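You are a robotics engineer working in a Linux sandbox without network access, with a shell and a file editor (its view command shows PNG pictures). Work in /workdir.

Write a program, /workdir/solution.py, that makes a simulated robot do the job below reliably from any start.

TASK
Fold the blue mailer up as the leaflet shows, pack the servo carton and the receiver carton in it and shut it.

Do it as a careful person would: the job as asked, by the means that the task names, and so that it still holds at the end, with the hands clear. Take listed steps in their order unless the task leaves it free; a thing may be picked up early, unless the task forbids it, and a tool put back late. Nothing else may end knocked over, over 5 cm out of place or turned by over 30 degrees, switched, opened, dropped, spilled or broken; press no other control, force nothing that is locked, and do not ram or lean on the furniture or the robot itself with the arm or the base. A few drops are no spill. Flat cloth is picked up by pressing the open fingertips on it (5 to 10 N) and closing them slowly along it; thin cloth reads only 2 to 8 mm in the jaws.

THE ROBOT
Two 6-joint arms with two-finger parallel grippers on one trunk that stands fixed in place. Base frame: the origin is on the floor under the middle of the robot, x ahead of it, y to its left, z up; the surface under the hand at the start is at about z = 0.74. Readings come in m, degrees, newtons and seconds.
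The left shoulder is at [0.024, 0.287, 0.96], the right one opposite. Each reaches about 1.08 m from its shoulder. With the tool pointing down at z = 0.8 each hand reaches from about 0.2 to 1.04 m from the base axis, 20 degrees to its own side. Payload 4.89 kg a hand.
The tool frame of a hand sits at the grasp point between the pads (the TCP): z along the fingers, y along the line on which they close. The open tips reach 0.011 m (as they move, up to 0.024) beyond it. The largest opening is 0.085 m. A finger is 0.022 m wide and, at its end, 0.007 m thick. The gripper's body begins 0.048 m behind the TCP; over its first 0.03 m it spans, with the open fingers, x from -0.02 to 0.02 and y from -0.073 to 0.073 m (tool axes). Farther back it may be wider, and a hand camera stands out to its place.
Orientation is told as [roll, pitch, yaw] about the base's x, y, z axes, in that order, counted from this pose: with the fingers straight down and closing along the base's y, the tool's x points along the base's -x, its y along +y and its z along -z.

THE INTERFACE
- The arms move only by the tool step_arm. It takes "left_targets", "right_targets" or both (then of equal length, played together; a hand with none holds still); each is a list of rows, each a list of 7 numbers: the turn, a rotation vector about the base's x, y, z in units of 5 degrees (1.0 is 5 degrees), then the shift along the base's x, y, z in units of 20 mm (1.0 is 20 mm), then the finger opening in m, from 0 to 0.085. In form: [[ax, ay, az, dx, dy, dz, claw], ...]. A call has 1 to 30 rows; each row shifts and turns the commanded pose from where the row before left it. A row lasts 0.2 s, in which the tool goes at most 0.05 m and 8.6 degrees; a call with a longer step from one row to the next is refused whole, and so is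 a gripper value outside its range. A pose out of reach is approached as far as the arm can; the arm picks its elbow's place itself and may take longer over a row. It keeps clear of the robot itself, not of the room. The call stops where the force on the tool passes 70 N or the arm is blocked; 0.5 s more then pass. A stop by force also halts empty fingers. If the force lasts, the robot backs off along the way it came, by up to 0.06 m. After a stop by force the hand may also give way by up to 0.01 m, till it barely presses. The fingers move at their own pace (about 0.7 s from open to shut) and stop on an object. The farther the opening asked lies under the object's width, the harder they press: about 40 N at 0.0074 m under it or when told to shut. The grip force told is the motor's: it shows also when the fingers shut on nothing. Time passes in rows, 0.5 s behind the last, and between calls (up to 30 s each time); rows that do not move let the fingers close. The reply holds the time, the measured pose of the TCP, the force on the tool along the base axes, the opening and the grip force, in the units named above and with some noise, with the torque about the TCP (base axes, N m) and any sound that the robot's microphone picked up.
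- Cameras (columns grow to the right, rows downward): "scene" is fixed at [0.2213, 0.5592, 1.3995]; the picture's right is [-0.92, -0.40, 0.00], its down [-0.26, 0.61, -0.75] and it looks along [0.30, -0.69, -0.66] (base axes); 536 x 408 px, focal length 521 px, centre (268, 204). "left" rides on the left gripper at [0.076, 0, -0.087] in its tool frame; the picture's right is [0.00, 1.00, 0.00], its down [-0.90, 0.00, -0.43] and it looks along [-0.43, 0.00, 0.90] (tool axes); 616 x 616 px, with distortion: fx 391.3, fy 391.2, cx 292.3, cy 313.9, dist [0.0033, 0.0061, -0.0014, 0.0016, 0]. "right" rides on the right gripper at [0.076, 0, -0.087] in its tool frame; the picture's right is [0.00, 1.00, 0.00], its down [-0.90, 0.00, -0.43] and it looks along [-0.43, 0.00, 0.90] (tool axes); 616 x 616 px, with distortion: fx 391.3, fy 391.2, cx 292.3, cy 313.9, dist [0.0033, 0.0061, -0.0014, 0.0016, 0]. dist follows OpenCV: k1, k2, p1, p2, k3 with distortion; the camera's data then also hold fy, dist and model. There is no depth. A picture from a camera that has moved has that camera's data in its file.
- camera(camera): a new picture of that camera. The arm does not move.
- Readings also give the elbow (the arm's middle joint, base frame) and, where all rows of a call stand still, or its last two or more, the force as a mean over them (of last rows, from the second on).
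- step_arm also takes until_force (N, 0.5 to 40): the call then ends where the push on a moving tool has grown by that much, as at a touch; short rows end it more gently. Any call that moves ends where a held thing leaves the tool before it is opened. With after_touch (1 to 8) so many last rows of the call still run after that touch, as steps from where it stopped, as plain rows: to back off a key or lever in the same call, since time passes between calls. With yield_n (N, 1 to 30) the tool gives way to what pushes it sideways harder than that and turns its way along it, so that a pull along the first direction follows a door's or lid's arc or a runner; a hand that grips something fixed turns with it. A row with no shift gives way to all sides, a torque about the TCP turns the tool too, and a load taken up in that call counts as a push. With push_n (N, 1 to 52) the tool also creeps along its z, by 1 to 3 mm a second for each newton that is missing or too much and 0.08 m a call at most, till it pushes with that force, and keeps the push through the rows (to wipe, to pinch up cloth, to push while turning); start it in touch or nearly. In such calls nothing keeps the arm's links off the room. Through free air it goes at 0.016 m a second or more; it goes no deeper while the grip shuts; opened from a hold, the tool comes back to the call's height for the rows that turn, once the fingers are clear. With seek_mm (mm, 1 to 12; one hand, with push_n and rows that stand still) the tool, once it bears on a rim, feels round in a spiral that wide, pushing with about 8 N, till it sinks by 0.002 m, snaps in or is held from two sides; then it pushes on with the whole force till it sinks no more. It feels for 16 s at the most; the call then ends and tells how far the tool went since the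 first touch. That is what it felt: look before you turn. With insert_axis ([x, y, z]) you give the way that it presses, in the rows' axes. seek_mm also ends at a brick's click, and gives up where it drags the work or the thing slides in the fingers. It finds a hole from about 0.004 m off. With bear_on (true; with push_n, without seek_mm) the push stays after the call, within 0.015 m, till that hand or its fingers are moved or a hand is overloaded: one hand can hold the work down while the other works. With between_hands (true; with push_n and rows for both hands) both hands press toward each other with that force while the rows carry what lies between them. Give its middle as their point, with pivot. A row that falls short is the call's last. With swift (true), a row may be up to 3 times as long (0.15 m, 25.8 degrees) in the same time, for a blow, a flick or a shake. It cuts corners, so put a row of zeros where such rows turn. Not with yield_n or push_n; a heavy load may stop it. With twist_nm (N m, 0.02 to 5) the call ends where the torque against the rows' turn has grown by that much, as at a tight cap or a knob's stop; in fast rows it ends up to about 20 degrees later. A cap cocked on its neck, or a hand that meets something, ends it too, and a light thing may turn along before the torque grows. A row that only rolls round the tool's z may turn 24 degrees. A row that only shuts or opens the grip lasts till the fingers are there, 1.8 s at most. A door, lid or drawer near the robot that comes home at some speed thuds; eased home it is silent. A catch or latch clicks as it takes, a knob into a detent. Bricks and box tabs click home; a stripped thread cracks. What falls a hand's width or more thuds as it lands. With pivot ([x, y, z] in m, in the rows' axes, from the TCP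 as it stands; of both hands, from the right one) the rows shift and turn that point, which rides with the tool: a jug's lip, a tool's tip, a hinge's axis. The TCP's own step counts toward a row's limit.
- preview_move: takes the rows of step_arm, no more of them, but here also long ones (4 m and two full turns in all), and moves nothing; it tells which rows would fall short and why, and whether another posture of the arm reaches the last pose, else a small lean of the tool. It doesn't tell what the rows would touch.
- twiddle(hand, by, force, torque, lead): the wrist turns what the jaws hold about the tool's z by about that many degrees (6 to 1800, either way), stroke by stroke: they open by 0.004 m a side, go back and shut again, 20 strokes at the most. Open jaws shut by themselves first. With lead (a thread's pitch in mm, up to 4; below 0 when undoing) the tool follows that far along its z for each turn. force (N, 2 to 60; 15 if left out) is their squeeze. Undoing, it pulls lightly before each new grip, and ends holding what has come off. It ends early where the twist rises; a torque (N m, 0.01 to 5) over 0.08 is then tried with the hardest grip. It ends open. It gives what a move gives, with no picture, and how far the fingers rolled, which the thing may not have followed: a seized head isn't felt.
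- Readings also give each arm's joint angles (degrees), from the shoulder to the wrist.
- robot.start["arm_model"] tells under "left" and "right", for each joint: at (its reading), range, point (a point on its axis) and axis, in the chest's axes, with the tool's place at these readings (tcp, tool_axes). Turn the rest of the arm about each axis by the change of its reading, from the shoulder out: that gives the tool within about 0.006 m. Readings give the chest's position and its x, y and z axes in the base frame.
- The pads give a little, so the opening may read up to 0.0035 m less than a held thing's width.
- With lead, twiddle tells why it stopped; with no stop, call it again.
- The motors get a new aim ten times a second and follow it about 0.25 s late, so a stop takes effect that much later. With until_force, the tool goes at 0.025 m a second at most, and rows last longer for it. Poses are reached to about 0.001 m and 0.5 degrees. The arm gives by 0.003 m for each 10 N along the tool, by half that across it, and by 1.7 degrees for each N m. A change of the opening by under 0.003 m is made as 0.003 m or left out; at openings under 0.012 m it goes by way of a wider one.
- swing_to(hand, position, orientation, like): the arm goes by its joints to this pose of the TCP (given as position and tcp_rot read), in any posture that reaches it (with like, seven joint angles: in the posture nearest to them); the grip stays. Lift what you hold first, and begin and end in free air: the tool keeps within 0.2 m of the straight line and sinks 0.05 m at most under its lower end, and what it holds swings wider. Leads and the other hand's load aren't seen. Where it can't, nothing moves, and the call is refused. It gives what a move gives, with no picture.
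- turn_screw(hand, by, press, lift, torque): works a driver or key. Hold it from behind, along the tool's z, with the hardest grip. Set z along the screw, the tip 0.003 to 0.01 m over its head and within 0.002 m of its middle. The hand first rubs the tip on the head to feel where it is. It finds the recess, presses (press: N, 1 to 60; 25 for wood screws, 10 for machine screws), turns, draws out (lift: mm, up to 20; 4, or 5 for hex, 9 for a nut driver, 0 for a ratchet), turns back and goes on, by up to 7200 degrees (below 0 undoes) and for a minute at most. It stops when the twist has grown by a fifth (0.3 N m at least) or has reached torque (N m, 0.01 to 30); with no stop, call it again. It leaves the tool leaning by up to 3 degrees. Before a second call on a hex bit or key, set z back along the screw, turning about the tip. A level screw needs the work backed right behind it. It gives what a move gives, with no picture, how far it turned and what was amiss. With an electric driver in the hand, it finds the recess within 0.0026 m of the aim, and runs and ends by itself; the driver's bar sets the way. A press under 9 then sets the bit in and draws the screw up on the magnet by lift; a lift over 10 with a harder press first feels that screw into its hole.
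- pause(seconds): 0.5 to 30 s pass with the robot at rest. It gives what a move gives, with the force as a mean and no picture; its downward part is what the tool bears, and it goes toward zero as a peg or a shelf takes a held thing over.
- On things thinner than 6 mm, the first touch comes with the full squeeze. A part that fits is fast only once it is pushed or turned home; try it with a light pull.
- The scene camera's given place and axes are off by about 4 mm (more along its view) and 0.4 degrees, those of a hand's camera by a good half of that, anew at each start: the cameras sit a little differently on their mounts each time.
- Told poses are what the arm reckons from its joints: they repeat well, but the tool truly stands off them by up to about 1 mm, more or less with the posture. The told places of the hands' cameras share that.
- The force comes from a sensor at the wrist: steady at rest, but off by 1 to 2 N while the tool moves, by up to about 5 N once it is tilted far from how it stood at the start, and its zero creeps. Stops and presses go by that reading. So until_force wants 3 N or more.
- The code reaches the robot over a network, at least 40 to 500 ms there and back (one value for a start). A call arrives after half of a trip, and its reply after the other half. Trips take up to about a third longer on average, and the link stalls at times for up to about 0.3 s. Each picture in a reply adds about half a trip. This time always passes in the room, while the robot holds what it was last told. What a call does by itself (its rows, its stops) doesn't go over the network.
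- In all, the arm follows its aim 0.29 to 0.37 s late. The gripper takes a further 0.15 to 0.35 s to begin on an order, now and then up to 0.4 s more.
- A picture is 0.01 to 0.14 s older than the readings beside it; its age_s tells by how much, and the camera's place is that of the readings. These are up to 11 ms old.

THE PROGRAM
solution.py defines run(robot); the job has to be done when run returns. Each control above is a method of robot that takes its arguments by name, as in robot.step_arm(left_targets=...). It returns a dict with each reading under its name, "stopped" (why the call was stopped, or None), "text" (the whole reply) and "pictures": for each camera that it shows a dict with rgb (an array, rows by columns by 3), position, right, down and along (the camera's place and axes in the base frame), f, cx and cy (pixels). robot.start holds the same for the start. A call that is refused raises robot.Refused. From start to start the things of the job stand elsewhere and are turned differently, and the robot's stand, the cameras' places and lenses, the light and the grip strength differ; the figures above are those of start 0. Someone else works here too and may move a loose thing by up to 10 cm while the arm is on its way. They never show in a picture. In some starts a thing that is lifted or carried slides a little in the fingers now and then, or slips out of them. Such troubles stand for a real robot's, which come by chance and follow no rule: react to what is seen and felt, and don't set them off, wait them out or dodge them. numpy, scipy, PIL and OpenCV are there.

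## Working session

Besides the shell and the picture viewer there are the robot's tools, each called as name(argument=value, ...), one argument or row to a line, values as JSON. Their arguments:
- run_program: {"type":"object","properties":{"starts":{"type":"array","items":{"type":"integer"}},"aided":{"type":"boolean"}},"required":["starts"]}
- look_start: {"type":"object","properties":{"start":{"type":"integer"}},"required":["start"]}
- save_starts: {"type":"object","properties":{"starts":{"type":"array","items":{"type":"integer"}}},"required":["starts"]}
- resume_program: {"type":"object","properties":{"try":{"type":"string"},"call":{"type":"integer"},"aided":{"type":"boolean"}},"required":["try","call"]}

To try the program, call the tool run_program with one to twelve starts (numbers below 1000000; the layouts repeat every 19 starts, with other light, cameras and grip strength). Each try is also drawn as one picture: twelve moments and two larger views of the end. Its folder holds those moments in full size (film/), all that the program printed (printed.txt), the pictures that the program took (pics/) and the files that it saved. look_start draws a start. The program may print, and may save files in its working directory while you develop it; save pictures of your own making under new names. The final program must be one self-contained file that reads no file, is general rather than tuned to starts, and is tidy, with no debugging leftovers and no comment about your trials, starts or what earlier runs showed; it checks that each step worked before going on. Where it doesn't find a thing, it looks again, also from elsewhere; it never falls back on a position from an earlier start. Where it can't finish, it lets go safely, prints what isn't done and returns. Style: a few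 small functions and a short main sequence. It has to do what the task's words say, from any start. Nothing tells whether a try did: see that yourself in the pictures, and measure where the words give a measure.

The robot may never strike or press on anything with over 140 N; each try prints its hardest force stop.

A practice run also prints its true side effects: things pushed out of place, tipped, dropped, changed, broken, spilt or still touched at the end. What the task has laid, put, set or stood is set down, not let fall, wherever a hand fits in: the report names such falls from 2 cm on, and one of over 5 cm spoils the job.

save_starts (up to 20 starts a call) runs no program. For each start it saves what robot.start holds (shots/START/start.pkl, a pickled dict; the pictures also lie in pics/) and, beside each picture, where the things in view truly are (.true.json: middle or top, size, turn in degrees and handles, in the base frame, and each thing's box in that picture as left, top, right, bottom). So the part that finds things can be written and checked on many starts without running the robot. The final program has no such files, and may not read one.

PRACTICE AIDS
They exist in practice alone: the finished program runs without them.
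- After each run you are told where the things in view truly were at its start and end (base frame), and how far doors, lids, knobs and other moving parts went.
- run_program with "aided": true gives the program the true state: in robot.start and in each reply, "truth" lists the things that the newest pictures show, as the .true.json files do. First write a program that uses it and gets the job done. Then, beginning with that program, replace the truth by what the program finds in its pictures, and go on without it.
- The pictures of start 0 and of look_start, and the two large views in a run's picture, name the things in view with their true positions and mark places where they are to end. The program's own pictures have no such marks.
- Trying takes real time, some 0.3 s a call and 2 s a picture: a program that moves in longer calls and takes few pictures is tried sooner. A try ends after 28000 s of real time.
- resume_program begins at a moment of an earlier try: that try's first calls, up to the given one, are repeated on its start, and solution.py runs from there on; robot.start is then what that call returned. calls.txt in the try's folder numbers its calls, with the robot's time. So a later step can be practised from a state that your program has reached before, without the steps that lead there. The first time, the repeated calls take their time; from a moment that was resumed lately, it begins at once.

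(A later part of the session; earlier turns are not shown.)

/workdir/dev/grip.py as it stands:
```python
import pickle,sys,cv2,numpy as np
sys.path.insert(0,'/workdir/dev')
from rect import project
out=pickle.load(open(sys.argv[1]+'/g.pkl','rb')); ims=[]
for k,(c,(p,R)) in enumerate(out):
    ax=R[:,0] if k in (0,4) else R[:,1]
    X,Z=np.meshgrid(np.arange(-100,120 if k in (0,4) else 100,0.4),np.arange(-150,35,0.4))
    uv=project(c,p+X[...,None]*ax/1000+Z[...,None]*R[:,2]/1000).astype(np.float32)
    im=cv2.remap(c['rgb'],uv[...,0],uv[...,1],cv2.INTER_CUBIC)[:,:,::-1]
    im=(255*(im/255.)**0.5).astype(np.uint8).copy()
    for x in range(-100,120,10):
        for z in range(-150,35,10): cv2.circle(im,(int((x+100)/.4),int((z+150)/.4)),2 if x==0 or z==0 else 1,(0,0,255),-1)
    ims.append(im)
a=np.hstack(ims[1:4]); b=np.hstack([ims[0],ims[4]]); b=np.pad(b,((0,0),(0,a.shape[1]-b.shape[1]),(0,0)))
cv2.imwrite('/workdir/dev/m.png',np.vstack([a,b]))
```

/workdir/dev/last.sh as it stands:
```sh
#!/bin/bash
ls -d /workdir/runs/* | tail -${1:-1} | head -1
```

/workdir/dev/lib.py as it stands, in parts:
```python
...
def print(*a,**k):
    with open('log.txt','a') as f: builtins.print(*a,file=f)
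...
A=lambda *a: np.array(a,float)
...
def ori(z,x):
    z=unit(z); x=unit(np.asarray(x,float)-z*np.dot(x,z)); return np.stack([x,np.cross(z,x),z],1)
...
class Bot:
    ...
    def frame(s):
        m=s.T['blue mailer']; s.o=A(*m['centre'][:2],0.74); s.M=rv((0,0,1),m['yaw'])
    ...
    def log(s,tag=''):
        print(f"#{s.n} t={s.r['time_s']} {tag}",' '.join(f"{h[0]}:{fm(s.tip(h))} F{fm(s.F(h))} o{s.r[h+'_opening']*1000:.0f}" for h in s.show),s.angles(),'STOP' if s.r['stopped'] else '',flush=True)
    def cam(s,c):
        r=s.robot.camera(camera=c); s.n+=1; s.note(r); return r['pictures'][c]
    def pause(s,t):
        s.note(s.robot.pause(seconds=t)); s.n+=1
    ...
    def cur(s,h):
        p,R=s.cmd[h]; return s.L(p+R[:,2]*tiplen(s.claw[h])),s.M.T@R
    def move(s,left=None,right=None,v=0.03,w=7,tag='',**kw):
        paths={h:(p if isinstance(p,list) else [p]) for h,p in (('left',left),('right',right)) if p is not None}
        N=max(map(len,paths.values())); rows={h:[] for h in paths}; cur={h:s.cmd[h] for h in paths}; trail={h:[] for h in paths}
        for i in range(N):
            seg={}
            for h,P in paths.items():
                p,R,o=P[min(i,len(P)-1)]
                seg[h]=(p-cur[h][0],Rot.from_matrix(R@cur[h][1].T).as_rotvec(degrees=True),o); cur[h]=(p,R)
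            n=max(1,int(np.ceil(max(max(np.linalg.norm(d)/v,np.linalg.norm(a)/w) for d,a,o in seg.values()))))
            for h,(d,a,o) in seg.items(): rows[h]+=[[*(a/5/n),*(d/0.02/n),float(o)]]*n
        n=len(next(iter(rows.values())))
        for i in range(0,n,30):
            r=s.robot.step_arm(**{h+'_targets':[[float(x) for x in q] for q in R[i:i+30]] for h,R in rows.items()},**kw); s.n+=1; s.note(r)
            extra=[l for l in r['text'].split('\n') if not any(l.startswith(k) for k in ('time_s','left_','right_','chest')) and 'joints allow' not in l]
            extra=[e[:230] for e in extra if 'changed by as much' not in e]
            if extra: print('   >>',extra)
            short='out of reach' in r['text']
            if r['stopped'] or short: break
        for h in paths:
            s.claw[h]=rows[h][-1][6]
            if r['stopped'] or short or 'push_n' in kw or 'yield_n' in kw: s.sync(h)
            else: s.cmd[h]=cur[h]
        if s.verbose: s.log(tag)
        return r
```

run_program(
  starts=[14],
  aided=true,
)

```text
start 14: the program ran to its end; ended at 26 s after 16 calls; force stops 0; side effects: none; picture: runs/007_start14/film.png
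truly, at the start (base frame, m): blue mailer middle [0.574, -0.104, 0.741], turned -73.0 degrees; servo carton middle [0.574, 0.344, 0.749], turned 89.0 degrees; blue mailer inside top [0.578, -0.103, 0.743], turned -73.0 degrees; receiver carton middle [0.77, -0.361, 0.748], turned -108.0 degrees; blue mailer right inner wall middle [0.631, -0.295, 0.741], turned to 0.0 degrees (shut 90.0, open 0.0); blue mailer right wall top middle [0.621, -0.262, 0.741], turned to 0.0 degrees (shut 90.0, open 0.0); blue mailer right front ear middle [0.526, -0.244, 0.741], turned to -0.0 degrees (shut 90.0, open 0.0); blue mailer right outer wall middle [0.611, -0.229, 0.741], turned to -0.0 degrees (shut 90.0, open 0.0); blue mailer left inner wall middle [0.518, 0.087, 0.741], turned to 0.0 degrees (shut 90.0, open 0.0); blue mailer left wall top middle [0.527, 0.054, 0.741], turned to 0.0 degrees (shut 90.0, open 0.0); blue mailer left outer wall middle [0.537, 0.021, 0.741], turned to -0.0 degrees (shut 90.0, open 0.0); blue mailer left back ear middle [0.623, 0.036, 0.741], turned to 0.0 degrees (shut 90.0, open 0.0); blue mailer right back ear middle [0.692, -0.194, 0.741], turned to 0.0 degrees (shut 90.0, open 0.0); blue mailer front wall middle [0.49, -0.129, 0.741], turned to 0.0 degrees (shut 90.0, open 0.0); blue mailer left front ear middle [0.457, -0.014, 0.741], turned to -0.0 degrees (shut 90.0, open 0.0); blue mailer left lid wing middle [0.711, 0.051, 0.741], turned to 0.0 degrees (shut 90.0, open 0.0)
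truly, at the end (base frame, m): blue mailer middle [0.574, -0.104, 0.741], turned -73.0 degrees; servo carton middle [0.574, 0.344, 0.749], turned 89.0 degrees; blue mailer inside top [0.578, -0.103, 0.743], turned -73.0 degrees; receiver carton middle [0.77, -0.361, 0.748], turned -108.0 degrees; blue mailer left inner wall middle [0.518, 0.087, 0.741], turned to 0.0 degrees (shut 90.0, open 0.0); blue mailer left wall top middle [0.527, 0.054, 0.741], turned to 0.0 degrees (shut 90.0, open 0.0); blue mailer left outer wall middle [0.537, 0.021, 0.741], turned to -0.0 degrees (shut 90.0, open 0.0); blue mailer left back ear middle [0.623, 0.036, 0.741], turned to 0.0 degrees (shut 90.0, open 0.0); blue mailer left front ear middle [0.457, -0.014, 0.741], turned to -0.0 degrees (shut 90.0, open 0.0); blue mailer left lid wing middle [0.711, 0.051, 0.741], turned to 0.0 degrees (shut 90.0, open 0.0); blue mailer back wall middle [0.659, -0.079, 0.741], turned to -0.0 degrees (shut 90.0, open 0.0); blue mailer front wall middle [0.49, -0.129, 0.741], turned to 0.0 degrees (shut 90.0, open 0.0); blue mailer right front ear middle [0.526, -0.244, 0.741], turned to -0.0 degrees (shut 90.0, open 0.0); blue mailer right outer wall middle [0.611, -0.229, 0.741], turned to -0.0 degrees (shut 90.0, open 0.0); blue mailer lid middle [0.742, -0.054, 0.741], turned to -0.0 degrees (shut 90.0, open 0.0); blue mailer right back ear middle [0.692, -0.194, 0.741], turned to 0.0 degrees (shut 90.0, open 0.0)
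truly, parts that move: blue mailer right inner wall turns from 90 (shut) to 0 (open) degrees: 0 at the start, 0 to 0 on the way, 0 at the end; blue mailer right wall top turns from 90 (shut) to 0 (open) degrees: 0 at the start, 0 to 0 on the way, 0 at the end; blue mailer right front ear turns from 90 (shut) to 0 (open) degrees: -0 at the start, -0 to -0 on the way, -0 at the end; blue mailer right outer wall turns from 90 (shut) to 0 (open) degrees: -0 at the start, -0 to -0 on the way, -0 at the end; blue mailer left inner wall turns from 90 (shut) to 0 (open) degrees: 0 at the start, 0 to 0 on the way, 0 at the end; blue mailer left wall top turns from 90 (shut) to 0 (open) degrees: 0 at the start, 0 to 0 on the way, 0 at the end; blue mailer left outer wall turns from 90 (shut) to 0 (open) degrees: -0 at the start, -0 to -0 on the way, -0 at the end; blue mailer left back ear turns from 90 (shut) to 0 (open) degrees: 0 at the start, 0 to 0 on the way, 0 at the end
```

```bash
cd /workdir; grep '>>' $(dev/last.sh)/log.txt; python3 dev/grip.py $(dev/last.sh)
```

```text
(no output)
```

View /workdir/dev/m.png

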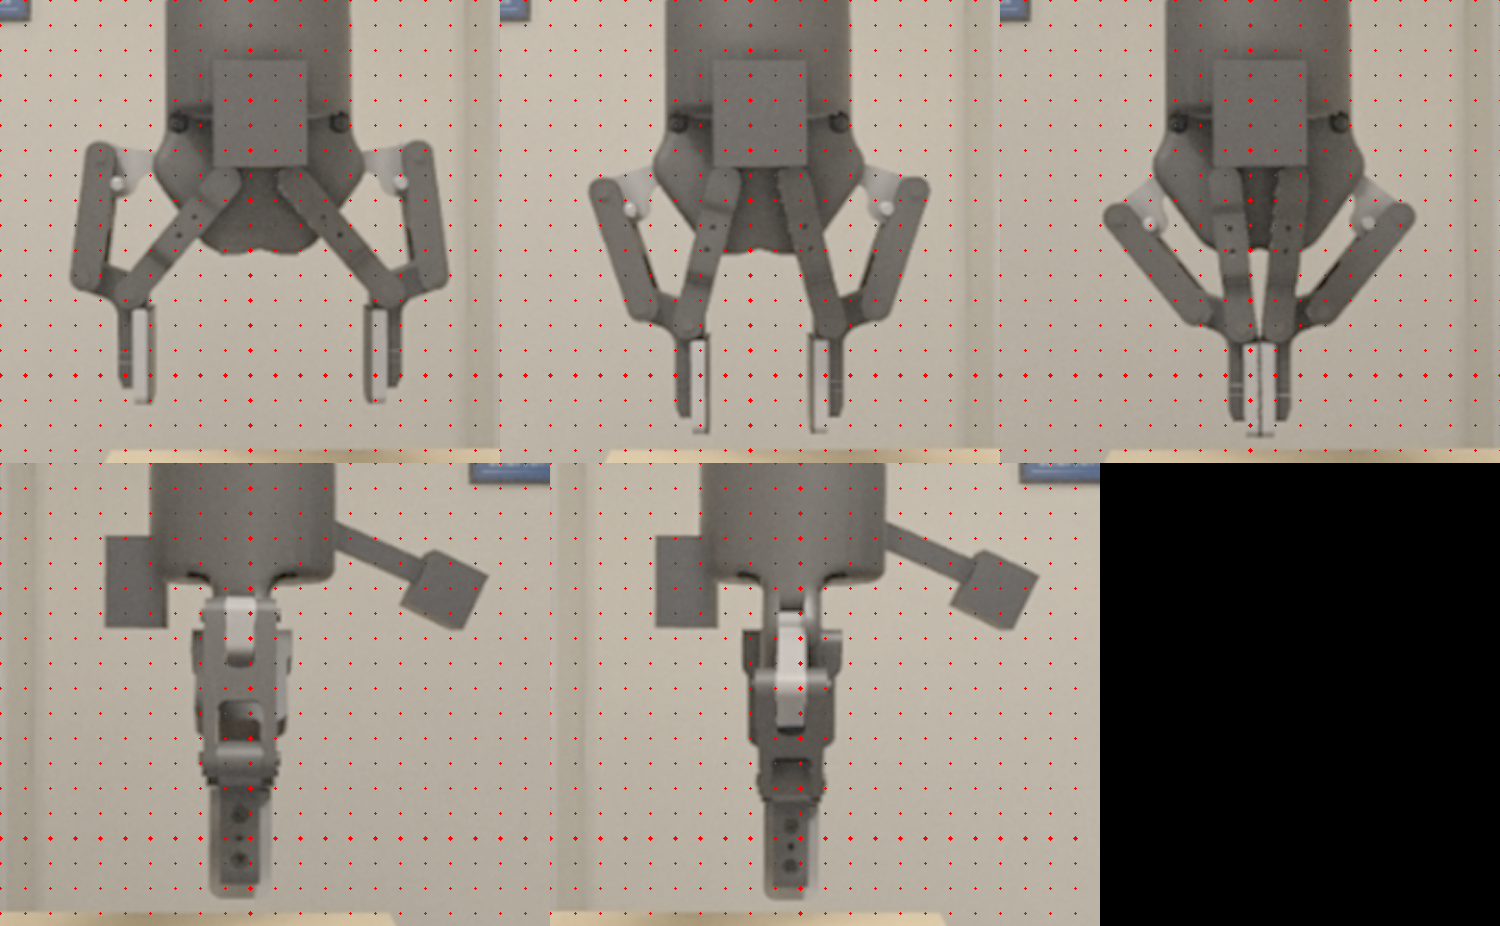

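```bash
cd /workdir; cat > solution.py <<'E'
import sys; sys.path.insert(0,'/workdir/dev')
from lib import *
def run(robot):
    b=Bot(robot); b.frame(); P=b.pose
    Rl=ori((0,-0.15,-1),(0,1,0)); Rl=ori((0,0,-1),(0,-1,0)); Rr=ori((0,0,-1),(1,0,0))
    b.move(left=P((-10,70,60),Rl,0.085),right=P((10,-130,60),Rr))
    b.move(left=P((-10,70,10),Rl,0.085),right=P((10,-130,10),Rr))
    b.move(left=P((-10,70,-5),Rl,0.085),until_force=5,v=0.002)
    p,_=b.cur('left'); b.move(left=[P(p,Rl,0.085)]*5,push_n=35,bear_on=True)
    b.move(right=P((10,-130,-5),Rr),until_force=4,v=0.002)
    p,_=b.cur('right')
    b.move(right=P((10,-118,p[2]+0.2),Rr),until_force=4,v=0.001)
    p,_=b.cur('right')
    def arc(a):
        t=np.radians(a); return p+A(0,62.5*(1-np.cos(t))+1.5,62.5*np.sin(t))
    b.move(right=[P(arc(a),Rr) for a in (0,0,3,6,10,15,20)]); b.cam('right')
    b.move(right=[P(arc(a),Rr) for a in (25,30)]); b.cam('right')
    b.show=('right',)
    for y,z in ((-110,25),(-100,25),(-90,25),(-80,25)):
        b.move(right=[P((10,y,z),Rr)]*3,v=0.005)
    b.move(right=[P((10,-125,25),Rr)]*3,v=0.005); b.pause(5); b.log()
    for y,z in ((-80,25),(-72,25),(-66,25),(-66,40)):
        b.move(right=[P((10,y,z),Rr)]*3,v=0.005)
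    b.move(right=[P((10,-125,25),Rr)]*3,v=0.005); b.pause(5); b.log(); b.pause(25); b.log()
    for y,z in ((-70,35),(-60,50),(-55,50),(-50,50),(-45,50),(-40,50)):
        b.move(right=[P((10,y,z),Rr)]*3,v=0.005)
    b.cam('right');b.cam('scene')
    b.move(right=[P((10,-115,50),Rr)]*3,v=0.005); b.pause(5); b.log(); b.pause(25); b.log()
    b.show=('left',); b.log()
E
```

```text
(no output)
```

run_program(
  starts=[1],
  aided=true,
)

```text
start 1: the program ran to its end; ended at 118 s after 34 calls; force stops 1, the hardest at 70 N; side effects: spares box back is still touched; picture: runs/008_start1/film.png
truly, at the start (base frame, m): blue mailer middle [0.58, -0.047, 0.741], turned -93.0 degrees; servo carton middle [0.626, 0.366, 0.749], turned -173.0 degrees; blue mailer inside top [0.584, -0.047, 0.743], turned -93.0 degrees; receiver carton middle [0.716, -0.247, 0.748], turned 23.0 degrees; blue mailer right inner wall middle [0.568, -0.245, 0.741], turned to 0.0 degrees (shut 90.0, open 0.0); blue mailer right wall top middle [0.57, -0.211, 0.741], turned to 0.0 degrees (shut 90.0, open 0.0); blue mailer right outer wall middle [0.572, -0.176, 0.741], turned to -0.0 degrees (shut 90.0, open 0.0); blue mailer right back ear middle [0.66, -0.172, 0.741], turned to 0.0 degrees (shut 90.0, open 0.0); blue mailer right front ear middle [0.487, -0.161, 0.741], turned to -0.0 degrees (shut 90.0, open 0.0); blue mailer left inner wall middle [0.592, 0.152, 0.741], turned to 0.0 degrees (shut 90.0, open 0.0); blue mailer right lid wing middle [0.748, -0.167, 0.741], turned to 0.0 degrees (shut 90.0, open 0.0); blue mailer left wall top middle [0.59, 0.118, 0.741], turned to 0.0 degrees (shut 90.0, open 0.0); blue mailer back wall middle [0.668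, -0.052, 0.741], turned to -0.0 degrees (shut 90.0, open 0.0); blue mailer left outer wall middle [0.588, 0.083, 0.741], turned to -0.0 degrees (shut 90.0, open 0.0); blue mailer front wall middle [0.493, -0.041, 0.741], turned to 0.0 degrees (shut 90.0, open 0.0); blue mailer left front ear middle [0.501, 0.078, 0.741], turned to -0.0 degrees (shut 90.0, open 0.0)
truly, at the end (base frame, m): blue mailer middle [0.591, -0.048, 0.741], turned -92.0 degrees; servo carton middle [0.626, 0.366, 0.749], turned -173.0 degrees; blue mailer inside top [0.595, -0.048, 0.743], turned -92.0 degrees; blue mailer back wall middle [0.679, -0.051, 0.741], turned to 0.0 degrees (shut 90.0, open 0.0); blue mailer front wall middle [0.503, -0.045, 0.745], turned to 7.0 degrees (shut 90.0, open 0.0); blue mailer lid middle [0.765, -0.054, 0.741], turned to -0.0 degrees (shut 90.0, open 0.0); blue mailer left back ear middle [0.681, 0.069, 0.742], turned to 0.2 degrees (shut 90.0, open 0.0); blue mailer right back ear middle [0.673, -0.171, 0.742], turned to 0.9 degrees (shut 90.0, open 0.0); blue mailer right front ear middle [0.5, -0.165, 0.745], turned to -0.0 degrees (shut 90.0, open 0.0); blue mailer left outer wall middle [0.595, 0.082, 0.742], turned to 0.2 degrees (shut 90.0, open 0.0); blue mailer left lid wing middle [0.769, 0.056, 0.742], turned to 0.1 degrees (shut 90.0, open 0.0); blue mailer left front ear middle [0.509, 0.075, 0.745], turned to -0.0 degrees (shut 90.0, open 0.0); blue mailer right outer wall middle [0.586, -0.178, 0.742], turned to 0.2 degrees (shut 90.0, open 0.0); blue mailer left wall top middle [0.596, 0.117, 0.742], turned to -0.0 degrees (shut 90.0, open 0.0); blue mailer right wall top middle [0.585, -0.213, 0.742], turned to -0.1 degrees (shut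 90.0, open 0.0); blue mailer tuck flap middle [0.848, -0.057, 0.741], turned to 0.0 degrees (shut 90.0, open 0.0)
truly, parts that move: blue mailer right inner wall turns from 90 (shut) to 0 (open) degrees: 0 at the start, 0 to 0 on the way, 0 at the end; blue mailer right wall top turns from 90 (shut) to 0 (open) degrees: 0 at the start, -0.1 to 0 on the way, -0.1 at the end; blue mailer right outer wall turns from 90 (shut) to 0 (open) degrees: -0 at the start, -0 to 1.3 on the way, 0.2 at the end; blue mailer right back ear turns from 90 (shut) to 0 (open) degrees: 0 at the start, 0 to 1 on the way, 0.9 at the end; blue mailer right front ear turns from 90 (shut) to 0 (open) degrees: -0 at the start, -0 to -0 on the way, -0 at the end; blue mailer left inner wall turns from 90 (shut) to 0 (open) degrees: 0 at the start, 0 to 0 on the way, -0 at the end; blue mailer right lid wing turns from 90 (shut) to 0 (open) degrees: 0 at the start, 0 to 0 on the way, 0 at the end; blue mailer left wall top turns from 90 (shut) to 0 (open) degrees: 0 at the start, 0 to 0 on the way, -0 at the end
```

```bash
cd /workdir; cat $(dev/last.sh)/log.txt
```

```text
#1 t=3.6  l:(-10.3,69.1,59.8) F(-1.0,0.2,0.0) o85 r:(9.8,-130.1,59.2) F(0.5,0.2,0.3) o0  |M0,0,1 y-93 t0 
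#2 t=4.8  l:(-10.5,69.7,10.3) F(-0.7,0.6,-0.1) o85 r:(9.8,-129.6,9.2) F(0.2,-0.1,0.0) o0  |M0,0,1 y-93 t0 
#3 t=6.9  l:(-10.5,70.0,3.2) F(-1.2,-0.2,1.7) o85 r:(9.9,-129.8,9.1) F(0.2,0.0,0.2) o0  |M0,0,1 y-93 t0 STOP
#4 t=8.7  l:(-10.0,70.4,2.6) F(-3.5,-8.1,35.5) o86 r:(9.8,-130.2,9.6) F(0.2,0.0,0.3) o0  |M0,0,2 y-93 t0 
#5 t=10.9  l:(-10.0,70.4,2.6) F(-3.2,-7.8,35.4) o86 r:(9.8,-130.3,-0.7) F(0.4,-0.2,0.4) o0  |M0,0,2 y-93 t0 STOP
#6 t=12.9  l:(-10.0,70.5,2.6) F(-3.2,-7.5,34.9) o86 r:(10.1,-125.8,-0.4) F(0.2,-0.5,0.4) o0  |M0,0,2 y-93 t0 STOP
#7 t=15.2  l:(-9.9,70.8,2.5) F(-2.6,-6.3,34.6) o86 r:(10.1,-123.1,20.3) F(0.0,-6.6,-0.6) o0 F=2 B=6 Lout=1 Rout=1 |M-0,1,7 y-93 t6 
#9 t=16.7  l:(-9.9,70.9,2.5) F(-2.6,-5.4,34.4) o86 r:(10.3,-120.8,30.1) F(0.5,-12.9,1.1) o0 F=5 B=8 Lout=1 Rout=1 |M-0,1,10 y-93 t8 
#11 t=18.6  r:(10.7,-118.2,24.1) F(2.7,-21.3,3.1) o0 F=7 B=6 Lout=1 Rout=1 |M-0,3,7 y-93 t6 
#12 t=20.4  r:(10.8,-109.5,25.2) F(4.4,-26.7,8.1) o0 F=25 Lout=1 Rout=1 |M-0,7,1 y-93 t0 
   >> ['stops so far: 1, the hardest at 70 N', 'stopped in row 3 (left hand): the force on the tool passed its limit at 70 N (the readings are from after the stop); the commanded pose is now the measured one']
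#13 t=21.7  r:(10.9,-105.5,25.7) F(0.2,-0.2,0.3) o0 F=7 Rbe=1 |M0,11,1 y-92 t0 STOP
   >> ['stops so far: 1, the hardest at 70 N']
#14 t=24.0  r:(9.5,-80.1,25.2) F(0.2,-0.4,-0.2) o0 F=7 Rbe=1 |M0,11,2 y-92 t0 
   >> ['stops so far: 1, the hardest at 70 N']
#15 t=27.2  r:(10.2,-125.3,25.1) F(0.2,0.3,-0.1) o0 F=7 Rbe=1 |M0,11,2 y-92 t0 
#16 t=32.9  r:(10.2,-125.3,25.1) F(-0.0,0.4,0.0) o0 F=7 Rbe=1 |M0,11,1 y-92 t0 
   >> ['stops so far: 1, the hardest at 70 N']
#17 t=36.1  r:(10.3,-80.0,25.0) F(0.0,-0.4,0.1) o0 F=7 Rbe=1 |M0,11,1 y-92 t0 
   >> ['stops so far: 1, the hardest at 70 N']
#18 t=37.8  r:(9.9,-73.6,25.5) F(0.3,-7.7,0.5) o0 F=7 Rbe=1 |M0,11,2 y-92 t0 
   >> ['right hand out of reach, approached as far as the arm can: row 2 (row 2: the arm would meet the other arm; short by 0.003 m and 0.0 degrees)', 'stops so far: 1, the hardest at 70 N']
#19 t=39.0  r:(9.7,-72.3,25.0) F(-0.2,-9.6,0.6) o0 F=7 Rbe=1 |M0,11,2 y-92 t0 
   >> ['right hand out of reach, approached as far as the arm can: row 1 (row 1: the arm would meet the other arm; short by 0.004 m and 0.0 degrees)', 'stops so far: 1, the hardest at 70 N']
#20 t=40.0  r:(9.9,-72.4,25.2) F(0.0,-9.7,0.5) o0 F=7 Rbe=1 |M0,11,2 y-92 t0 
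   >> ['stops so far: 1, the hardest at 70 N']
#21 t=43.5  r:(10.2,-121.8,25.2) F(0.2,0.1,0.3) o0 F=7 Rbe=1 |M0,11,1 y-92 t0 
#22 t=49.2  r:(10.2,-121.8,25.1) F(0.2,0.2,0.1) o0 F=7 Rbe=1 |M0,11,1 y-92 t0 
#23 t=74.8  r:(10.2,-121.8,25.2) F(0.2,0.1,0.1) o0 F=7 Rbe=1 |M0,11,1 y-92 t0 
   >> ['right hand out of reach, approached as far as the arm can: row 12 (row 12: the arm would meet the other arm; short by 0.005 m and 0.0 degrees)', 'stops so far: 1, the hardest at 70 N']
#24 t=78.1  r:(9.8,-76.2,32.9) F(1.3,-8.4,0.9) o0 F=7 Rbe=1 |M0,11,2 y-92 t0 
   >> ['right hand out of reach, approached as far as the arm can: row 1 (row 1: the arm would meet the other arm; short by 0.004 m and 0.0 degrees)', 'stops so far: 1, the hardest at 70 N']
#25 t=79.2  r:(10.1,-76.1,33.2) F(0.6,-8.4,0.0) o0 F=7 Rbe=1 |M0,11,2 y-92 t0 
   >> ['right hand out of reach, approached as far as the arm can: row 1 (row 1: the arm would meet the other arm; short by 0.004 m and 0.0 degrees)', 'stops so far: 1, the hardest at 70 N']
#26 t=80.2  r:(10.1,-76.1,33.3) F(0.8,-8.2,0.1) o0 F=7 Rbe=1 |M0,11,2 y-92 t0 
   >> ['right hand out of reach, approached as far as the arm can: row 1 (row 1: the arm would meet the other arm; short by 0.004 m and 0.0 degrees)', 'stops so far: 1, the hardest at 70 N']
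#27 t=81.2  r:(10.2,-76.1,33.3) F(0.7,-8.3,-0.3) o0 F=7 Rbe=1 |M0,11,2 y-92 t0 
   >> ['right hand out of reach, approached as far as the arm can: row 1 (row 1: the arm would meet the other arm; short by 0.004 m and 0.0 degrees)', 'stops so far: 1, the hardest at 70 N']
#28 t=82.3  r:(10.2,-76.1,33.3) F(0.7,-8.3,-0.1) o0 F=7 Rbe=1 |M0,11,1 y-92 t0 
   >> ['right hand out of reach, approached as far as the arm can: row 1 (row 1: the arm would meet the other arm; short by 0.005 m and 0.0 degrees)', 'stops so far: 1, the hardest at 70 N']
#29 t=83.3  r:(10.2,-76.1,33.3) F(0.9,-8.4,0.0) o0 F=7 Rbe=1 |M0,11,1 y-92 t0 
   >> ['stops so far: 1, the hardest at 70 N']
#32 t=86.9  r:(9.2,-112.0,50.9) F(0.4,0.3,0.0) o0 F=7 Rbe=1 |M0,11,1 y-92 t0 
#33 t=92.6  r:(9.3,-112.0,50.9) F(0.6,0.2,0.1) o0 F=7 Rbe=1 |M0,11,1 y-92 t0 
#34 t=118.3  r:(9.3,-112.0,50.9) F(0.5,0.4,0.2) o0 F=7 Rbe=1 |M0,11,1 y-92 t0 
#34 t=118.3  l:(-10.9,79.0,3.4) F(-1.1,1.0,3.4) o85 F=7 Rbe=1 |M0,11,1 y-92 t0 
```

```bash
cd /workdir; sed -i "s/if 'changed by as much' not in e\]/if 'changed by as much' not in e and 'stops so far' not in e]/" dev/lib.py; cat > solution.py <<'E'
import sys; sys.path.insert(0,'/workdir/dev')
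from lib import *
def run(robot):
    b=Bot(robot); b.frame(); P=b.pose
    Rl=ori((0.7,0,-1),(0,-1,0)); Rr=ori((0,0,-1),(1,0,0))
    b.move(left=P((-60,0,60),Rl),right=P((30,-130,60),Rr))
    b.move(left=P((-60,0,15),Rl),right=P((30,-130,10),Rr))
    b.move(left=P((-60,0,-5),Rl),until_force=5,v=0.002)
    p,_=b.cur('left')
    try: b.move(left=[P(p,Rl)]*5,push_n=30,bear_on=True,insert_axis=[0,0,-1])
    except robot.Refused as e:
        print(e); b.move(left=[P(p,Rl)]*5,push_n=30,bear_on=True)
    b.move(right=P((30,-130,-5),Rr),until_force=4,v=0.002)
    p,_=b.cur('right')
    b.move(right=P((30,-118,p[2]+0.2),Rr),until_force=4,v=0.001)
    p,_=b.cur('right')
    def arc(a):
        t=np.radians(a); return p+A(0,62.5*(1-np.cos(t))+1.5,62.5*np.sin(t))
    b.move(right=[P(arc(a),Rr) for a in (0,0,3,6,10,15,20)]); b.cam('right')
    b.move(right=[P(arc(a),Rr) for a in (25,30)]); b.cam('right')
    b.show=('right',)
    for y,z in ((-110,25),(-100,25),(-90,25),(-80,25)):
        b.move(right=[P((30,y,z),Rr)]*3,v=0.005)
    b.move(right=[P((30,-125,25),Rr)]*3,v=0.005); b.pause(5); b.log()
    for y,z in ((-80,25),(-72,25),(-66,25),(-66,40)):
        b.move(right=[P((30,y,z),Rr)]*3,v=0.005)
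    b.move(right=[P((30,-125,25),Rr)]*3,v=0.005); b.pause(5); b.log(); b.pause(25); b.log()
    for y,z in ((-70,35),(-60,50),(-55,50),(-50,50),(-45,50),(-40,50)):
        b.move(right=[P((30,y,z),Rr)]*3,v=0.005)
    b.cam('right');b.cam('scene')
    b.move(right=[P((30,-115,50),Rr)]*3,v=0.005); b.pause(5); b.log(); b.pause(25); b.log()
    b.show=('left',); b.log()
E
```

```text
(no output)
```

run_program(
  starts=[1],
  aided=true,
)

```text
start 1: the program ran to its end; ended at 125 s after 34 calls; force stops 0; side effects: spares box is still touched; picture: runs/009_start1/film.png
truly, at the start (base frame, m): blue mailer middle [0.58, -0.047, 0.741], turned -93.0 degrees; servo carton middle [0.626, 0.366, 0.749], turned -173.0 degrees; blue mailer inside top [0.584, -0.047, 0.743], turned -93.0 degrees; receiver carton middle [0.716, -0.247, 0.748], turned 23.0 degrees; blue mailer right inner wall middle [0.568, -0.245, 0.741], turned to 0.0 degrees (shut 90.0, open 0.0); blue mailer right wall top middle [0.57, -0.211, 0.741], turned to 0.0 degrees (shut 90.0, open 0.0); blue mailer right outer wall middle [0.572, -0.176, 0.741], turned to -0.0 degrees (shut 90.0, open 0.0); blue mailer right back ear middle [0.66, -0.172, 0.741], turned to 0.0 degrees (shut 90.0, open 0.0); blue mailer right front ear middle [0.487, -0.161, 0.741], turned to -0.0 degrees (shut 90.0, open 0.0); blue mailer left inner wall middle [0.592, 0.152, 0.741], turned to 0.0 degrees (shut 90.0, open 0.0); blue mailer right lid wing middle [0.748, -0.167, 0.741], turned to 0.0 degrees (shut 90.0, open 0.0); blue mailer left wall top middle [0.59, 0.118, 0.741], turned to 0.0 degrees (shut 90.0, open 0.0); blue mailer back wall middle [0.668, -0.052, 0.741], turned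 to -0.0 degrees (shut 90.0, open 0.0); blue mailer left outer wall middle [0.588, 0.083, 0.741], turned to -0.0 degrees (shut 90.0, open 0.0); blue mailer front wall middle [0.493, -0.041, 0.741], turned to 0.0 degrees (shut 90.0, open 0.0); blue mailer left front ear middle [0.501, 0.078, 0.741], turned to -0.0 degrees (shut 90.0, open 0.0)
truly, at the end (base frame, m): blue mailer middle [0.581, -0.047, 0.741], turned -94.0 degrees; servo carton middle [0.626, 0.366, 0.749], turned -173.0 degrees; blue mailer inside top [0.585, -0.047, 0.743], turned -94.0 degrees; receiver carton middle [0.716, -0.247, 0.748], turned 23.0 degrees; blue mailer left outer wall middle [0.589, 0.083, 0.742], turned to 0.1 degrees (shut 90.0, open 0.0); blue mailer front wall middle [0.494, -0.041, 0.742], turned to 0.0 degrees (shut 90.0, open 0.0); blue mailer left wall top middle [0.591, 0.118, 0.742], turned to -0.0 degrees (shut 90.0, open 0.0); blue mailer left back ear middle [0.675, 0.067, 0.742], turned to 0.0 degrees (shut 90.0, open 0.0); blue mailer left front ear middle [0.502, 0.078, 0.742], turned to 0.0 degrees (shut 90.0, open 0.0); blue mailer back wall middle [0.669, -0.052, 0.741], turned to 0.0 degrees (shut 90.0, open 0.0); blue mailer right front ear middle [0.487, -0.161, 0.742], turned to -0.0 degrees (shut 90.0, open 0.0); blue mailer left inner wall middle [0.594, 0.152, 0.742], turned to -0.0 degrees (shut 90.0, open 0.0); blue mailer right outer wall middle [0.573, -0.177, 0.741], turned to -0.0 degrees (shut 90.0, open 0.0); blue mailer left lid wing middle [0.763, 0.052, 0.741], turned to 0.0 degrees (shut 90.0, open 0.0); blue mailer lid middle [0.755, -0.058, 0.742], turned to -0.0 degrees (shut 90.0, open 0.0); blue mailer right wall top middle [0.571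, -0.211, 0.742], turned to -0.0 degrees (shut 90.0, open 0.0)
truly, parts that move: blue mailer right inner wall turns from 90 (shut) to 0 (open) degrees: 0 at the start, 0 to 0 on the way, -0 at the end; blue mailer right wall top turns from 90 (shut) to 0 (open) degrees: 0 at the start, 0 to 0 on the way, -0 at the end; blue mailer right outer wall turns from 90 (shut) to 0 (open) degrees: -0 at the start, -0 to -0 on the way, -0 at the end; blue mailer right back ear turns from 90 (shut) to 0 (open) degrees: 0 at the start, 0 to 0 on the way, -0 at the end; blue mailer right front ear turns from 90 (shut) to 0 (open) degrees: -0 at the start, -0 to -0 on the way, -0 at the end; blue mailer left inner wall turns from 90 (shut) to 0 (open) degrees: 0 at the start, 0 to 0 on the way, -0 at the end; blue mailer right lid wing turns from 90 (shut) to 0 (open) degrees: 0 at the start, 0 to 0 on the way, 0 at the end; blue mailer left wall top turns from 90 (shut) to 0 (open) degrees: 0 at the start, 0 to 0 on the way, -0 at the end
```

```bash
cd /workdir; cat $(dev/last.sh)/log.txt
```

```text
#1 t=3.6  l:(-59.4,0.8,59.8) F(-0.7,-0.1,0.6) o0 r:(29.7,-129.9,59.3) F(0.2,0.1,0.3) o0  |M0,0,1 y-93 t0 
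#2 t=4.8  l:(-59.5,0.6,14.7) F(-0.4,-0.0,-0.3) o0 r:(29.6,-130.0,9.2) F(-0.2,-0.1,0.2) o0  |M0,0,1 y-93 t0 
#3 t=7.2  l:(-59.5,0.4,5.4) F(-0.6,-0.0,1.9) o0 r:(29.8,-130.1,9.3) F(-0.2,0.1,0.2) o0  |M0,0,1 y-93 t0 STOP
#4 t=9.0  l:(-59.6,0.5,3.9) F(-0.6,-7.6,29.4) o0 r:(29.8,-130.5,9.6) F(-0.2,-0.1,0.2) o0  |M0,0,1 y-93 t0 
#5 t=11.3  l:(-59.6,0.6,3.9) F(-0.6,-7.0,29.5) o0 r:(29.5,-131.1,-0.6) F(0.0,-0.2,0.0) o0  |M0,0,1 y-93 t0 STOP
#6 t=12.5  l:(-59.6,0.6,3.9) F(-0.3,-6.8,29.2) o0 r:(29.9,-131.0,-0.5) F(0.4,-0.1,-0.1) o0  |M0,0,1 y-93 t0 STOP
#7 t=14.7  l:(-59.6,0.7,3.9) F(-0.4,-6.8,29.4) o0 r:(29.7,-125.1,20.3) F(0.1,-0.4,-0.5) o0  |M0,0,1 y-93 t0 
#9 t=16.2  l:(-59.6,0.7,3.9) F(-0.5,-6.6,29.5) o0 r:(30.1,-120.7,30.8) F(0.0,-0.2,-0.3) o0  |M0,0,1 y-93 t0 
#11 t=18.5  r:(29.9,-109.7,24.9) F(0.6,-0.2,0.7) o0  |M0,0,1 y-93 t0 
#12 t=20.4  r:(29.7,-99.9,25.0) F(0.4,-0.4,0.3) o0  |M0,0,1 y-93 t0 
#13 t=22.0  r:(30.1,-89.1,24.5) F(0.5,-0.3,0.1) o0  |M0,0,1 y-93 t0 
#14 t=23.9  r:(30.3,-79.7,24.8) F(0.3,-0.3,-0.1) o0  |M0,0,1 y-93 t0 
#15 t=27.1  r:(30.5,-124.8,25.2) F(0.2,0.2,0.0) o0  |M-0,1,1 y-93 t0 
#16 t=32.8  r:(30.5,-124.8,25.1) F(0.1,0.2,-0.2) o0  |M-0,1,1 y-93 t0 
#17 t=36.0  r:(30.2,-79.7,24.6) F(0.2,-0.3,-0.2) o0  |M-0,1,1 y-93 t0 
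#18 t=37.7  r:(30.4,-71.4,25.3) F(0.3,-0.5,0.0) o0  |M-0,1,1 y-94 t0 
#19 t=39.3  r:(30.2,-66.0,25.0) F(0.1,-0.2,0.5) o0  |M-0,1,1 y-94 t0 
#20 t=41.4  r:(29.7,-65.7,40.5) F(0.1,-0.1,-0.5) o0  |M-0,1,1 y-94 t0 
#21 t=45.2  r:(30.0,-124.1,24.9) F(0.5,0.5,-0.2) o0  |M-0,1,1 y-94 t0 
#22 t=50.9  r:(30.0,-124.1,24.8) F(0.4,0.4,-0.4) o0  |M-0,1,1 y-94 t0 
#23 t=76.6  r:(30.0,-124.1,24.8) F(0.4,0.3,-0.1) o0  |M-0,1,1 y-94 t0 
#24 t=80.2  r:(30.3,-69.0,34.0) F(0.3,-0.4,0.2) o0  |M-0,1,1 y-94 t0 
#25 t=82.3  r:(30.0,-59.2,49.5) F(0.1,0.0,-0.3) o0  |M-0,1,1 y-94 t0 
#26 t=83.9  r:(29.6,-54.1,49.3) F(0.5,-0.4,0.1) o0  |M-0,1,1 y-94 t0 
#27 t=85.5  r:(29.8,-48.8,49.1) F(0.0,-0.4,-0.3) o0  |M-0,1,1 y-94 t0 
#28 t=87.2  r:(30.2,-43.7,49.1) F(0.3,-0.5,-0.2) o0  |M-0,1,1 y-94 t0 
#29 t=88.6  r:(29.8,-39.0,49.3) F(0.3,-0.1,0.1) o0  |M-0,1,1 y-94 t0 
#32 t=93.4  r:(29.1,-113.7,49.4) F(0.0,0.0,-0.1) o0  |M-0,1,1 y-94 t0 
#33 t=99.1  r:(29.1,-113.7,49.4) F(-0.0,0.1,-0.2) o0  |M-0,1,1 y-94 t0 
#34 t=124.8  r:(29.1,-113.7,49.4) F(-0.1,0.1,-0.2) o0  |M-0,1,1 y-94 t0 
#34 t=124.8  l:(-59.7,2.2,4.0) F(-0.3,-2.7,27.9) o0  |M-0,1,1 y-94 t0 
```

```bash
cd /workdir; python3 - <<'E'
s=open('solution.py').read()
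s=s.replace("""    b.move(right=P((30,-118,p[2]+0.2),Rr),until_force=4,v=0.001)
    p,_=b.cur('right')
""","""    b.move(right=P((30,-129,p[2]+0.8),Rr))
    b.move(right=[P((30,-122.5,p[2]+0.8),Rr)],v=0.002)
    p,_=b.cur('right')
""")
open('solution.py','w').write(s)
E
```

```text
(no output)
```

run_program(
  starts=[1],
  aided=true,
)

```text
start 1: the program ran to its end; ended at 126 s after 35 calls; force stops 0; side effects: spares box is still touched; picture: runs/010_start1/film.png
truly, at the start (base frame, m): blue mailer middle [0.58, -0.047, 0.741], turned -93.0 degrees; servo carton middle [0.626, 0.366, 0.749], turned -173.0 degrees; blue mailer inside top [0.584, -0.047, 0.743], turned -93.0 degrees; receiver carton middle [0.716, -0.247, 0.748], turned 23.0 degrees; blue mailer right inner wall middle [0.568, -0.245, 0.741], turned to 0.0 degrees (shut 90.0, open 0.0); blue mailer right wall top middle [0.57, -0.211, 0.741], turned to 0.0 degrees (shut 90.0, open 0.0); blue mailer right outer wall middle [0.572, -0.176, 0.741], turned to -0.0 degrees (shut 90.0, open 0.0); blue mailer right back ear middle [0.66, -0.172, 0.741], turned to 0.0 degrees (shut 90.0, open 0.0); blue mailer right front ear middle [0.487, -0.161, 0.741], turned to -0.0 degrees (shut 90.0, open 0.0); blue mailer left inner wall middle [0.592, 0.152, 0.741], turned to 0.0 degrees (shut 90.0, open 0.0); blue mailer right lid wing middle [0.748, -0.167, 0.741], turned to 0.0 degrees (shut 90.0, open 0.0); blue mailer left wall top middle [0.59, 0.118, 0.741], turned to 0.0 degrees (shut 90.0, open 0.0); blue mailer back wall middle [0.668, -0.052, 0.741], turned to -0.0 degrees (shut 90.0, open 0.0); blue mailer left outer wall middle [0.588, 0.083, 0.741], turned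 to -0.0 degrees (shut 90.0, open 0.0); blue mailer front wall middle [0.493, -0.041, 0.741], turned to 0.0 degrees (shut 90.0, open 0.0); blue mailer left front ear middle [0.501, 0.078, 0.741], turned to -0.0 degrees (shut 90.0, open 0.0)
truly, at the end (base frame, m): blue mailer middle [0.581, -0.047, 0.741], turned -94.0 degrees; servo carton middle [0.626, 0.366, 0.749], turned -173.0 degrees; blue mailer inside top [0.585, -0.047, 0.743], turned -94.0 degrees; receiver carton middle [0.716, -0.247, 0.748], turned 23.0 degrees; blue mailer left outer wall middle [0.589, 0.083, 0.742], turned to 0.1 degrees (shut 90.0, open 0.0); blue mailer front wall middle [0.494, -0.041, 0.742], turned to 0.0 degrees (shut 90.0, open 0.0); blue mailer left wall top middle [0.591, 0.118, 0.742], turned to -0.0 degrees (shut 90.0, open 0.0); blue mailer left back ear middle [0.675, 0.068, 0.742], turned to 0.0 degrees (shut 90.0, open 0.0); blue mailer left front ear middle [0.502, 0.078, 0.742], turned to 0.0 degrees (shut 90.0, open 0.0); blue mailer back wall middle [0.669, -0.052, 0.741], turned to 0.0 degrees (shut 90.0, open 0.0); blue mailer right front ear middle [0.487, -0.161, 0.742], turned to -0.0 degrees (shut 90.0, open 0.0); blue mailer left inner wall middle [0.594, 0.152, 0.742], turned to -0.0 degrees (shut 90.0, open 0.0); blue mailer right outer wall middle [0.573, -0.177, 0.741], turned to -0.0 degrees (shut 90.0, open 0.0); blue mailer left lid wing middle [0.763, 0.052, 0.741], turned to 0.0 degrees (shut 90.0, open 0.0); blue mailer right wall top middle [0.571, -0.211, 0.742], turned to -0.0 degrees (shut 90.0, open 0.0); blue mailer lid middle [0.755, -0.058, 0.742], turned to -0.0 degrees (shut 90.0, open 0.0)
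truly, parts that move: blue mailer right inner wall turns from 90 (shut) to 0 (open) degrees: 0 at the start, 0 to 0 on the way, -0 at the end; blue mailer right wall top turns from 90 (shut) to 0 (open) degrees: 0 at the start, 0 to 0 on the way, -0 at the end; blue mailer right outer wall turns from 90 (shut) to 0 (open) degrees: -0 at the start, -0 to -0 on the way, -0 at the end; blue mailer right back ear turns from 90 (shut) to 0 (open) degrees: 0 at the start, 0 to 0 on the way, -0 at the end; blue mailer right front ear turns from 90 (shut) to 0 (open) degrees: -0 at the start, -0 to -0 on the way, -0 at the end; blue mailer left inner wall turns from 90 (shut) to 0 (open) degrees: 0 at the start, 0 to 0 on the way, -0 at the end; blue mailer right lid wing turns from 90 (shut) to 0 (open) degrees: 0 at the start, 0 to 0 on the way, 0 at the end; blue mailer left wall top turns from 90 (shut) to 0 (open) degrees: 0 at the start, 0 to 0 on the way, -0 at the end
```

```bash
cd /workdir; tail -n +5 $(dev/last.sh)/log.txt
```

```text
#5 t=11.2  l:(-59.6,0.6,3.9) F(-0.4,-7.0,29.9) o0 r:(29.3,-131.0,-0.5) F(0.1,-0.2,0.2) o0  |M0,0,1 y-93 t0 STOP
#6 t=12.3  l:(-59.6,0.7,3.9) F(-0.6,-7.0,29.5) o0 r:(30.6,-128.7,0.2) F(-0.1,-0.2,0.3) o0  |M0,0,1 y-93 t0 
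#7 t=13.9  l:(-59.6,0.7,3.9) F(-0.4,-6.8,29.3) o0 r:(30.3,-122.0,2.0) F(0.6,-3.1,5.2) o0  |M0,0,1 y-93 t0 
#8 t=16.1  l:(-59.6,0.8,3.9) F(-0.6,-6.7,29.6) o0 r:(30.3,-116.6,21.8) F(0.3,-0.5,-0.2) o0  |M0,0,1 y-93 t0 
#10 t=17.8  l:(-59.6,0.8,3.9) F(-0.5,-6.4,29.4) o0 r:(30.6,-112.0,31.5) F(-0.1,-0.1,-0.2) o0  |M0,0,1 y-93 t0 
#12 t=19.7  r:(30.6,-109.1,24.8) F(0.6,0.0,0.3) o0  |M0,0,1 y-93 t0 
#13 t=21.6  r:(30.4,-99.3,24.8) F(0.2,-0.4,-0.1) o0  |M0,0,1 y-93 t0 
#14 t=23.2  r:(30.8,-89.7,24.6) F(-0.2,-0.1,0.4) o0  |M0,0,1 y-93 t0 
#15 t=25.0  r:(30.5,-79.9,24.5) F(0.0,-0.5,0.1) o0  |M-0,1,1 y-93 t0 
#16 t=28.2  r:(30.9,-124.5,25.3) F(0.2,0.4,0.1) o0  |M-0,1,1 y-93 t0 
#17 t=34.0  r:(30.9,-124.5,25.2) F(0.3,0.1,0.0) o0  |M-0,1,1 y-93 t0 
#18 t=37.2  r:(31.2,-79.5,24.4) F(0.4,-0.3,0.0) o0  |M-0,1,1 y-93 t0 
#19 t=38.8  r:(30.4,-71.8,25.0) F(0.2,-0.2,0.1) o0  |M-0,1,1 y-93 t0 
#20 t=40.4  r:(30.5,-65.6,24.6) F(0.4,-0.4,0.1) o0  |M-0,1,1 y-94 t0 
#21 t=42.5  r:(31.3,-65.6,39.8) F(0.4,-0.1,-0.5) o0  |M-0,1,1 y-94 t0 
#22 t=46.3  r:(31.3,-124.5,24.5) F(0.4,0.6,-0.1) o0  |M-0,1,1 y-94 t0 
#23 t=52.0  r:(31.4,-124.4,24.5) F(0.3,0.3,-0.1) o0  |M-0,1,1 y-94 t0 
#24 t=77.8  r:(31.4,-124.4,24.5) F(0.3,0.4,-0.2) o0  |M-0,1,1 y-94 t0 
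#25 t=81.4  r:(31.0,-68.9,33.8) F(0.1,-0.3,-0.1) o0  |M-0,1,1 y-94 t0 
#26 t=83.4  r:(31.0,-59.2,49.5) F(0.3,0.0,-0.4) o0  |M-0,1,1 y-94 t0 
#27 t=85.1  r:(30.8,-53.8,49.3) F(0.4,-0.3,-0.1) o0  |M-0,1,1 y-94 t0 
#28 t=86.7  r:(30.1,-48.7,48.8) F(0.2,0.1,0.1) o0  |M-0,1,1 y-94 t0 
#29 t=88.3  r:(30.5,-44.1,49.3) F(0.1,0.0,-0.5) o0  |M-0,1,1 y-94 t0 
#30 t=89.8  r:(30.5,-38.9,49.0) F(0.2,-0.4,0.1) o0  |M-0,1,1 y-94 t0 
#33 t=94.6  r:(29.9,-114.1,48.9) F(0.2,0.4,0.0) o0  |M-0,1,1 y-94 t0 
#34 t=100.3  r:(30.0,-114.1,48.9) F(0.2,0.4,-0.1) o0  |M-0,1,1 y-94 t0 
#35 t=126.0  r:(30.0,-114.0,48.9) F(-0.1,0.3,0.1) o0  |M-0,1,1 y-94 t0 
#35 t=126.0  l:(-59.5,2.6,3.9) F(-0.4,-2.6,28.2) o0  |M-0,1,1 y-94 t0 
```

```bash
cd /workdir; python3 - <<'E'
s=open('solution.py').read()
s=s.replace("""    b.move(right=P((30,-129,p[2]+0.8),Rr))
    b.move(right=[P((30,-122.5,p[2]+0.8),Rr)],v=0.002)
    p,_=b.cur('right')
""","""    b.move(right=[P((30,-124,p[2]-0.7),Rr)]*2,v=0.002)
    p,_=b.cur('right')
""")
open('solution.py','w').write(s)
E
```

```text
(no output)
```

resume_program(
  try="010_start1",
  call=0,
  aided=true,
)

```text
refused: call: 1 to 35 in that try
```

```bash
cd /workdir; tail -n +5 $(dev/last.sh)/log.txt
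```

```text
#5 t=11.2  l:(-59.6,0.6,3.9) F(-0.4,-7.0,29.9) o0 r:(29.3,-131.0,-0.5) F(0.1,-0.2,0.2) o0  |M0,0,1 y-93 t0 STOP
#6 t=12.3  l:(-59.6,0.7,3.9) F(-0.6,-7.0,29.5) o0 r:(30.6,-128.7,0.2) F(-0.1,-0.2,0.3) o0  |M0,0,1 y-93 t0 
#7 t=13.9  l:(-59.6,0.7,3.9) F(-0.4,-6.8,29.3) o0 r:(30.3,-122.0,2.0) F(0.6,-3.1,5.2) o0  |M0,0,1 y-93 t0 
#8 t=16.1  l:(-59.6,0.8,3.9) F(-0.6,-6.7,29.6) o0 r:(30.3,-116.6,21.8) F(0.3,-0.5,-0.2) o0  |M0,0,1 y-93 t0 
#10 t=17.8  l:(-59.6,0.8,3.9) F(-0.5,-6.4,29.4) o0 r:(30.6,-112.0,31.5) F(-0.1,-0.1,-0.2) o0  |M0,0,1 y-93 t0 
#12 t=19.7  r:(30.6,-109.1,24.8) F(0.6,0.0,0.3) o0  |M0,0,1 y-93 t0 
#13 t=21.6  r:(30.4,-99.3,24.8) F(0.2,-0.4,-0.1) o0  |M0,0,1 y-93 t0 
#14 t=23.2  r:(30.8,-89.7,24.6) F(-0.2,-0.1,0.4) o0  |M0,0,1 y-93 t0 
#15 t=25.0  r:(30.5,-79.9,24.5) F(0.0,-0.5,0.1) o0  |M-0,1,1 y-93 t0 
#16 t=28.2  r:(30.9,-124.5,25.3) F(0.2,0.4,0.1) o0  |M-0,1,1 y-93 t0 
#17 t=34.0  r:(30.9,-124.5,25.2) F(0.3,0.1,0.0) o0  |M-0,1,1 y-93 t0 
#18 t=37.2  r:(31.2,-79.5,24.4) F(0.4,-0.3,0.0) o0  |M-0,1,1 y-93 t0 
#19 t=38.8  r:(30.4,-71.8,25.0) F(0.2,-0.2,0.1) o0  |M-0,1,1 y-93 t0 
#20 t=40.4  r:(30.5,-65.6,24.6) F(0.4,-0.4,0.1) o0  |M-0,1,1 y-94 t0 
#21 t=42.5  r:(31.3,-65.6,39.8) F(0.4,-0.1,-0.5) o0  |M-0,1,1 y-94 t0 
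#22 t=46.3  r:(31.3,-124.5,24.5) F(0.4,0.6,-0.1) o0  |M-0,1,1 y-94 t0 
#23 t=52.0  r:(31.4,-124.4,24.5) F(0.3,0.3,-0.1) o0  |M-0,1,1 y-94 t0 
#24 t=77.8  r:(31.4,-124.4,24.5) F(0.3,0.4,-0.2) o0  |M-0,1,1 y-94 t0 
#25 t=81.4  r:(31.0,-68.9,33.8) F(0.1,-0.3,-0.1) o0  |M-0,1,1 y-94 t0 
#26 t=83.4  r:(31.0,-59.2,49.5) F(0.3,0.0,-0.4) o0  |M-0,1,1 y-94 t0 
#27 t=85.1  r:(30.8,-53.8,49.3) F(0.4,-0.3,-0.1) o0  |M-0,1,1 y-94 t0 
#28 t=86.7  r:(30.1,-48.7,48.8) F(0.2,0.1,0.1) o0  |M-0,1,1 y-94 t0 
#29 t=88.3  r:(30.5,-44.1,49.3) F(0.1,0.0,-0.5) o0  |M-0,1,1 y-94 t0 
#30 t=89.8  r:(30.5,-38.9,49.0) F(0.2,-0.4,0.1) o0  |M-0,1,1 y-94 t0 
#33 t=94.6  r:(29.9,-114.1,48.9) F(0.2,0.4,0.0) o0  |M-0,1,1 y-94 t0 
#34 t=100.3  r:(30.0,-114.1,48.9) F(0.2,0.4,-0.1) o0  |M-0,1,1 y-94 t0 
#35 t=126.0  r:(30.0,-114.0,48.9) F(-0.1,0.3,0.1) o0  |M-0,1,1 y-94 t0 
#35 t=126.0  l:(-59.5,2.6,3.9) F(-0.4,-2.6,28.2) o0  |M-0,1,1 y-94 t0 
```

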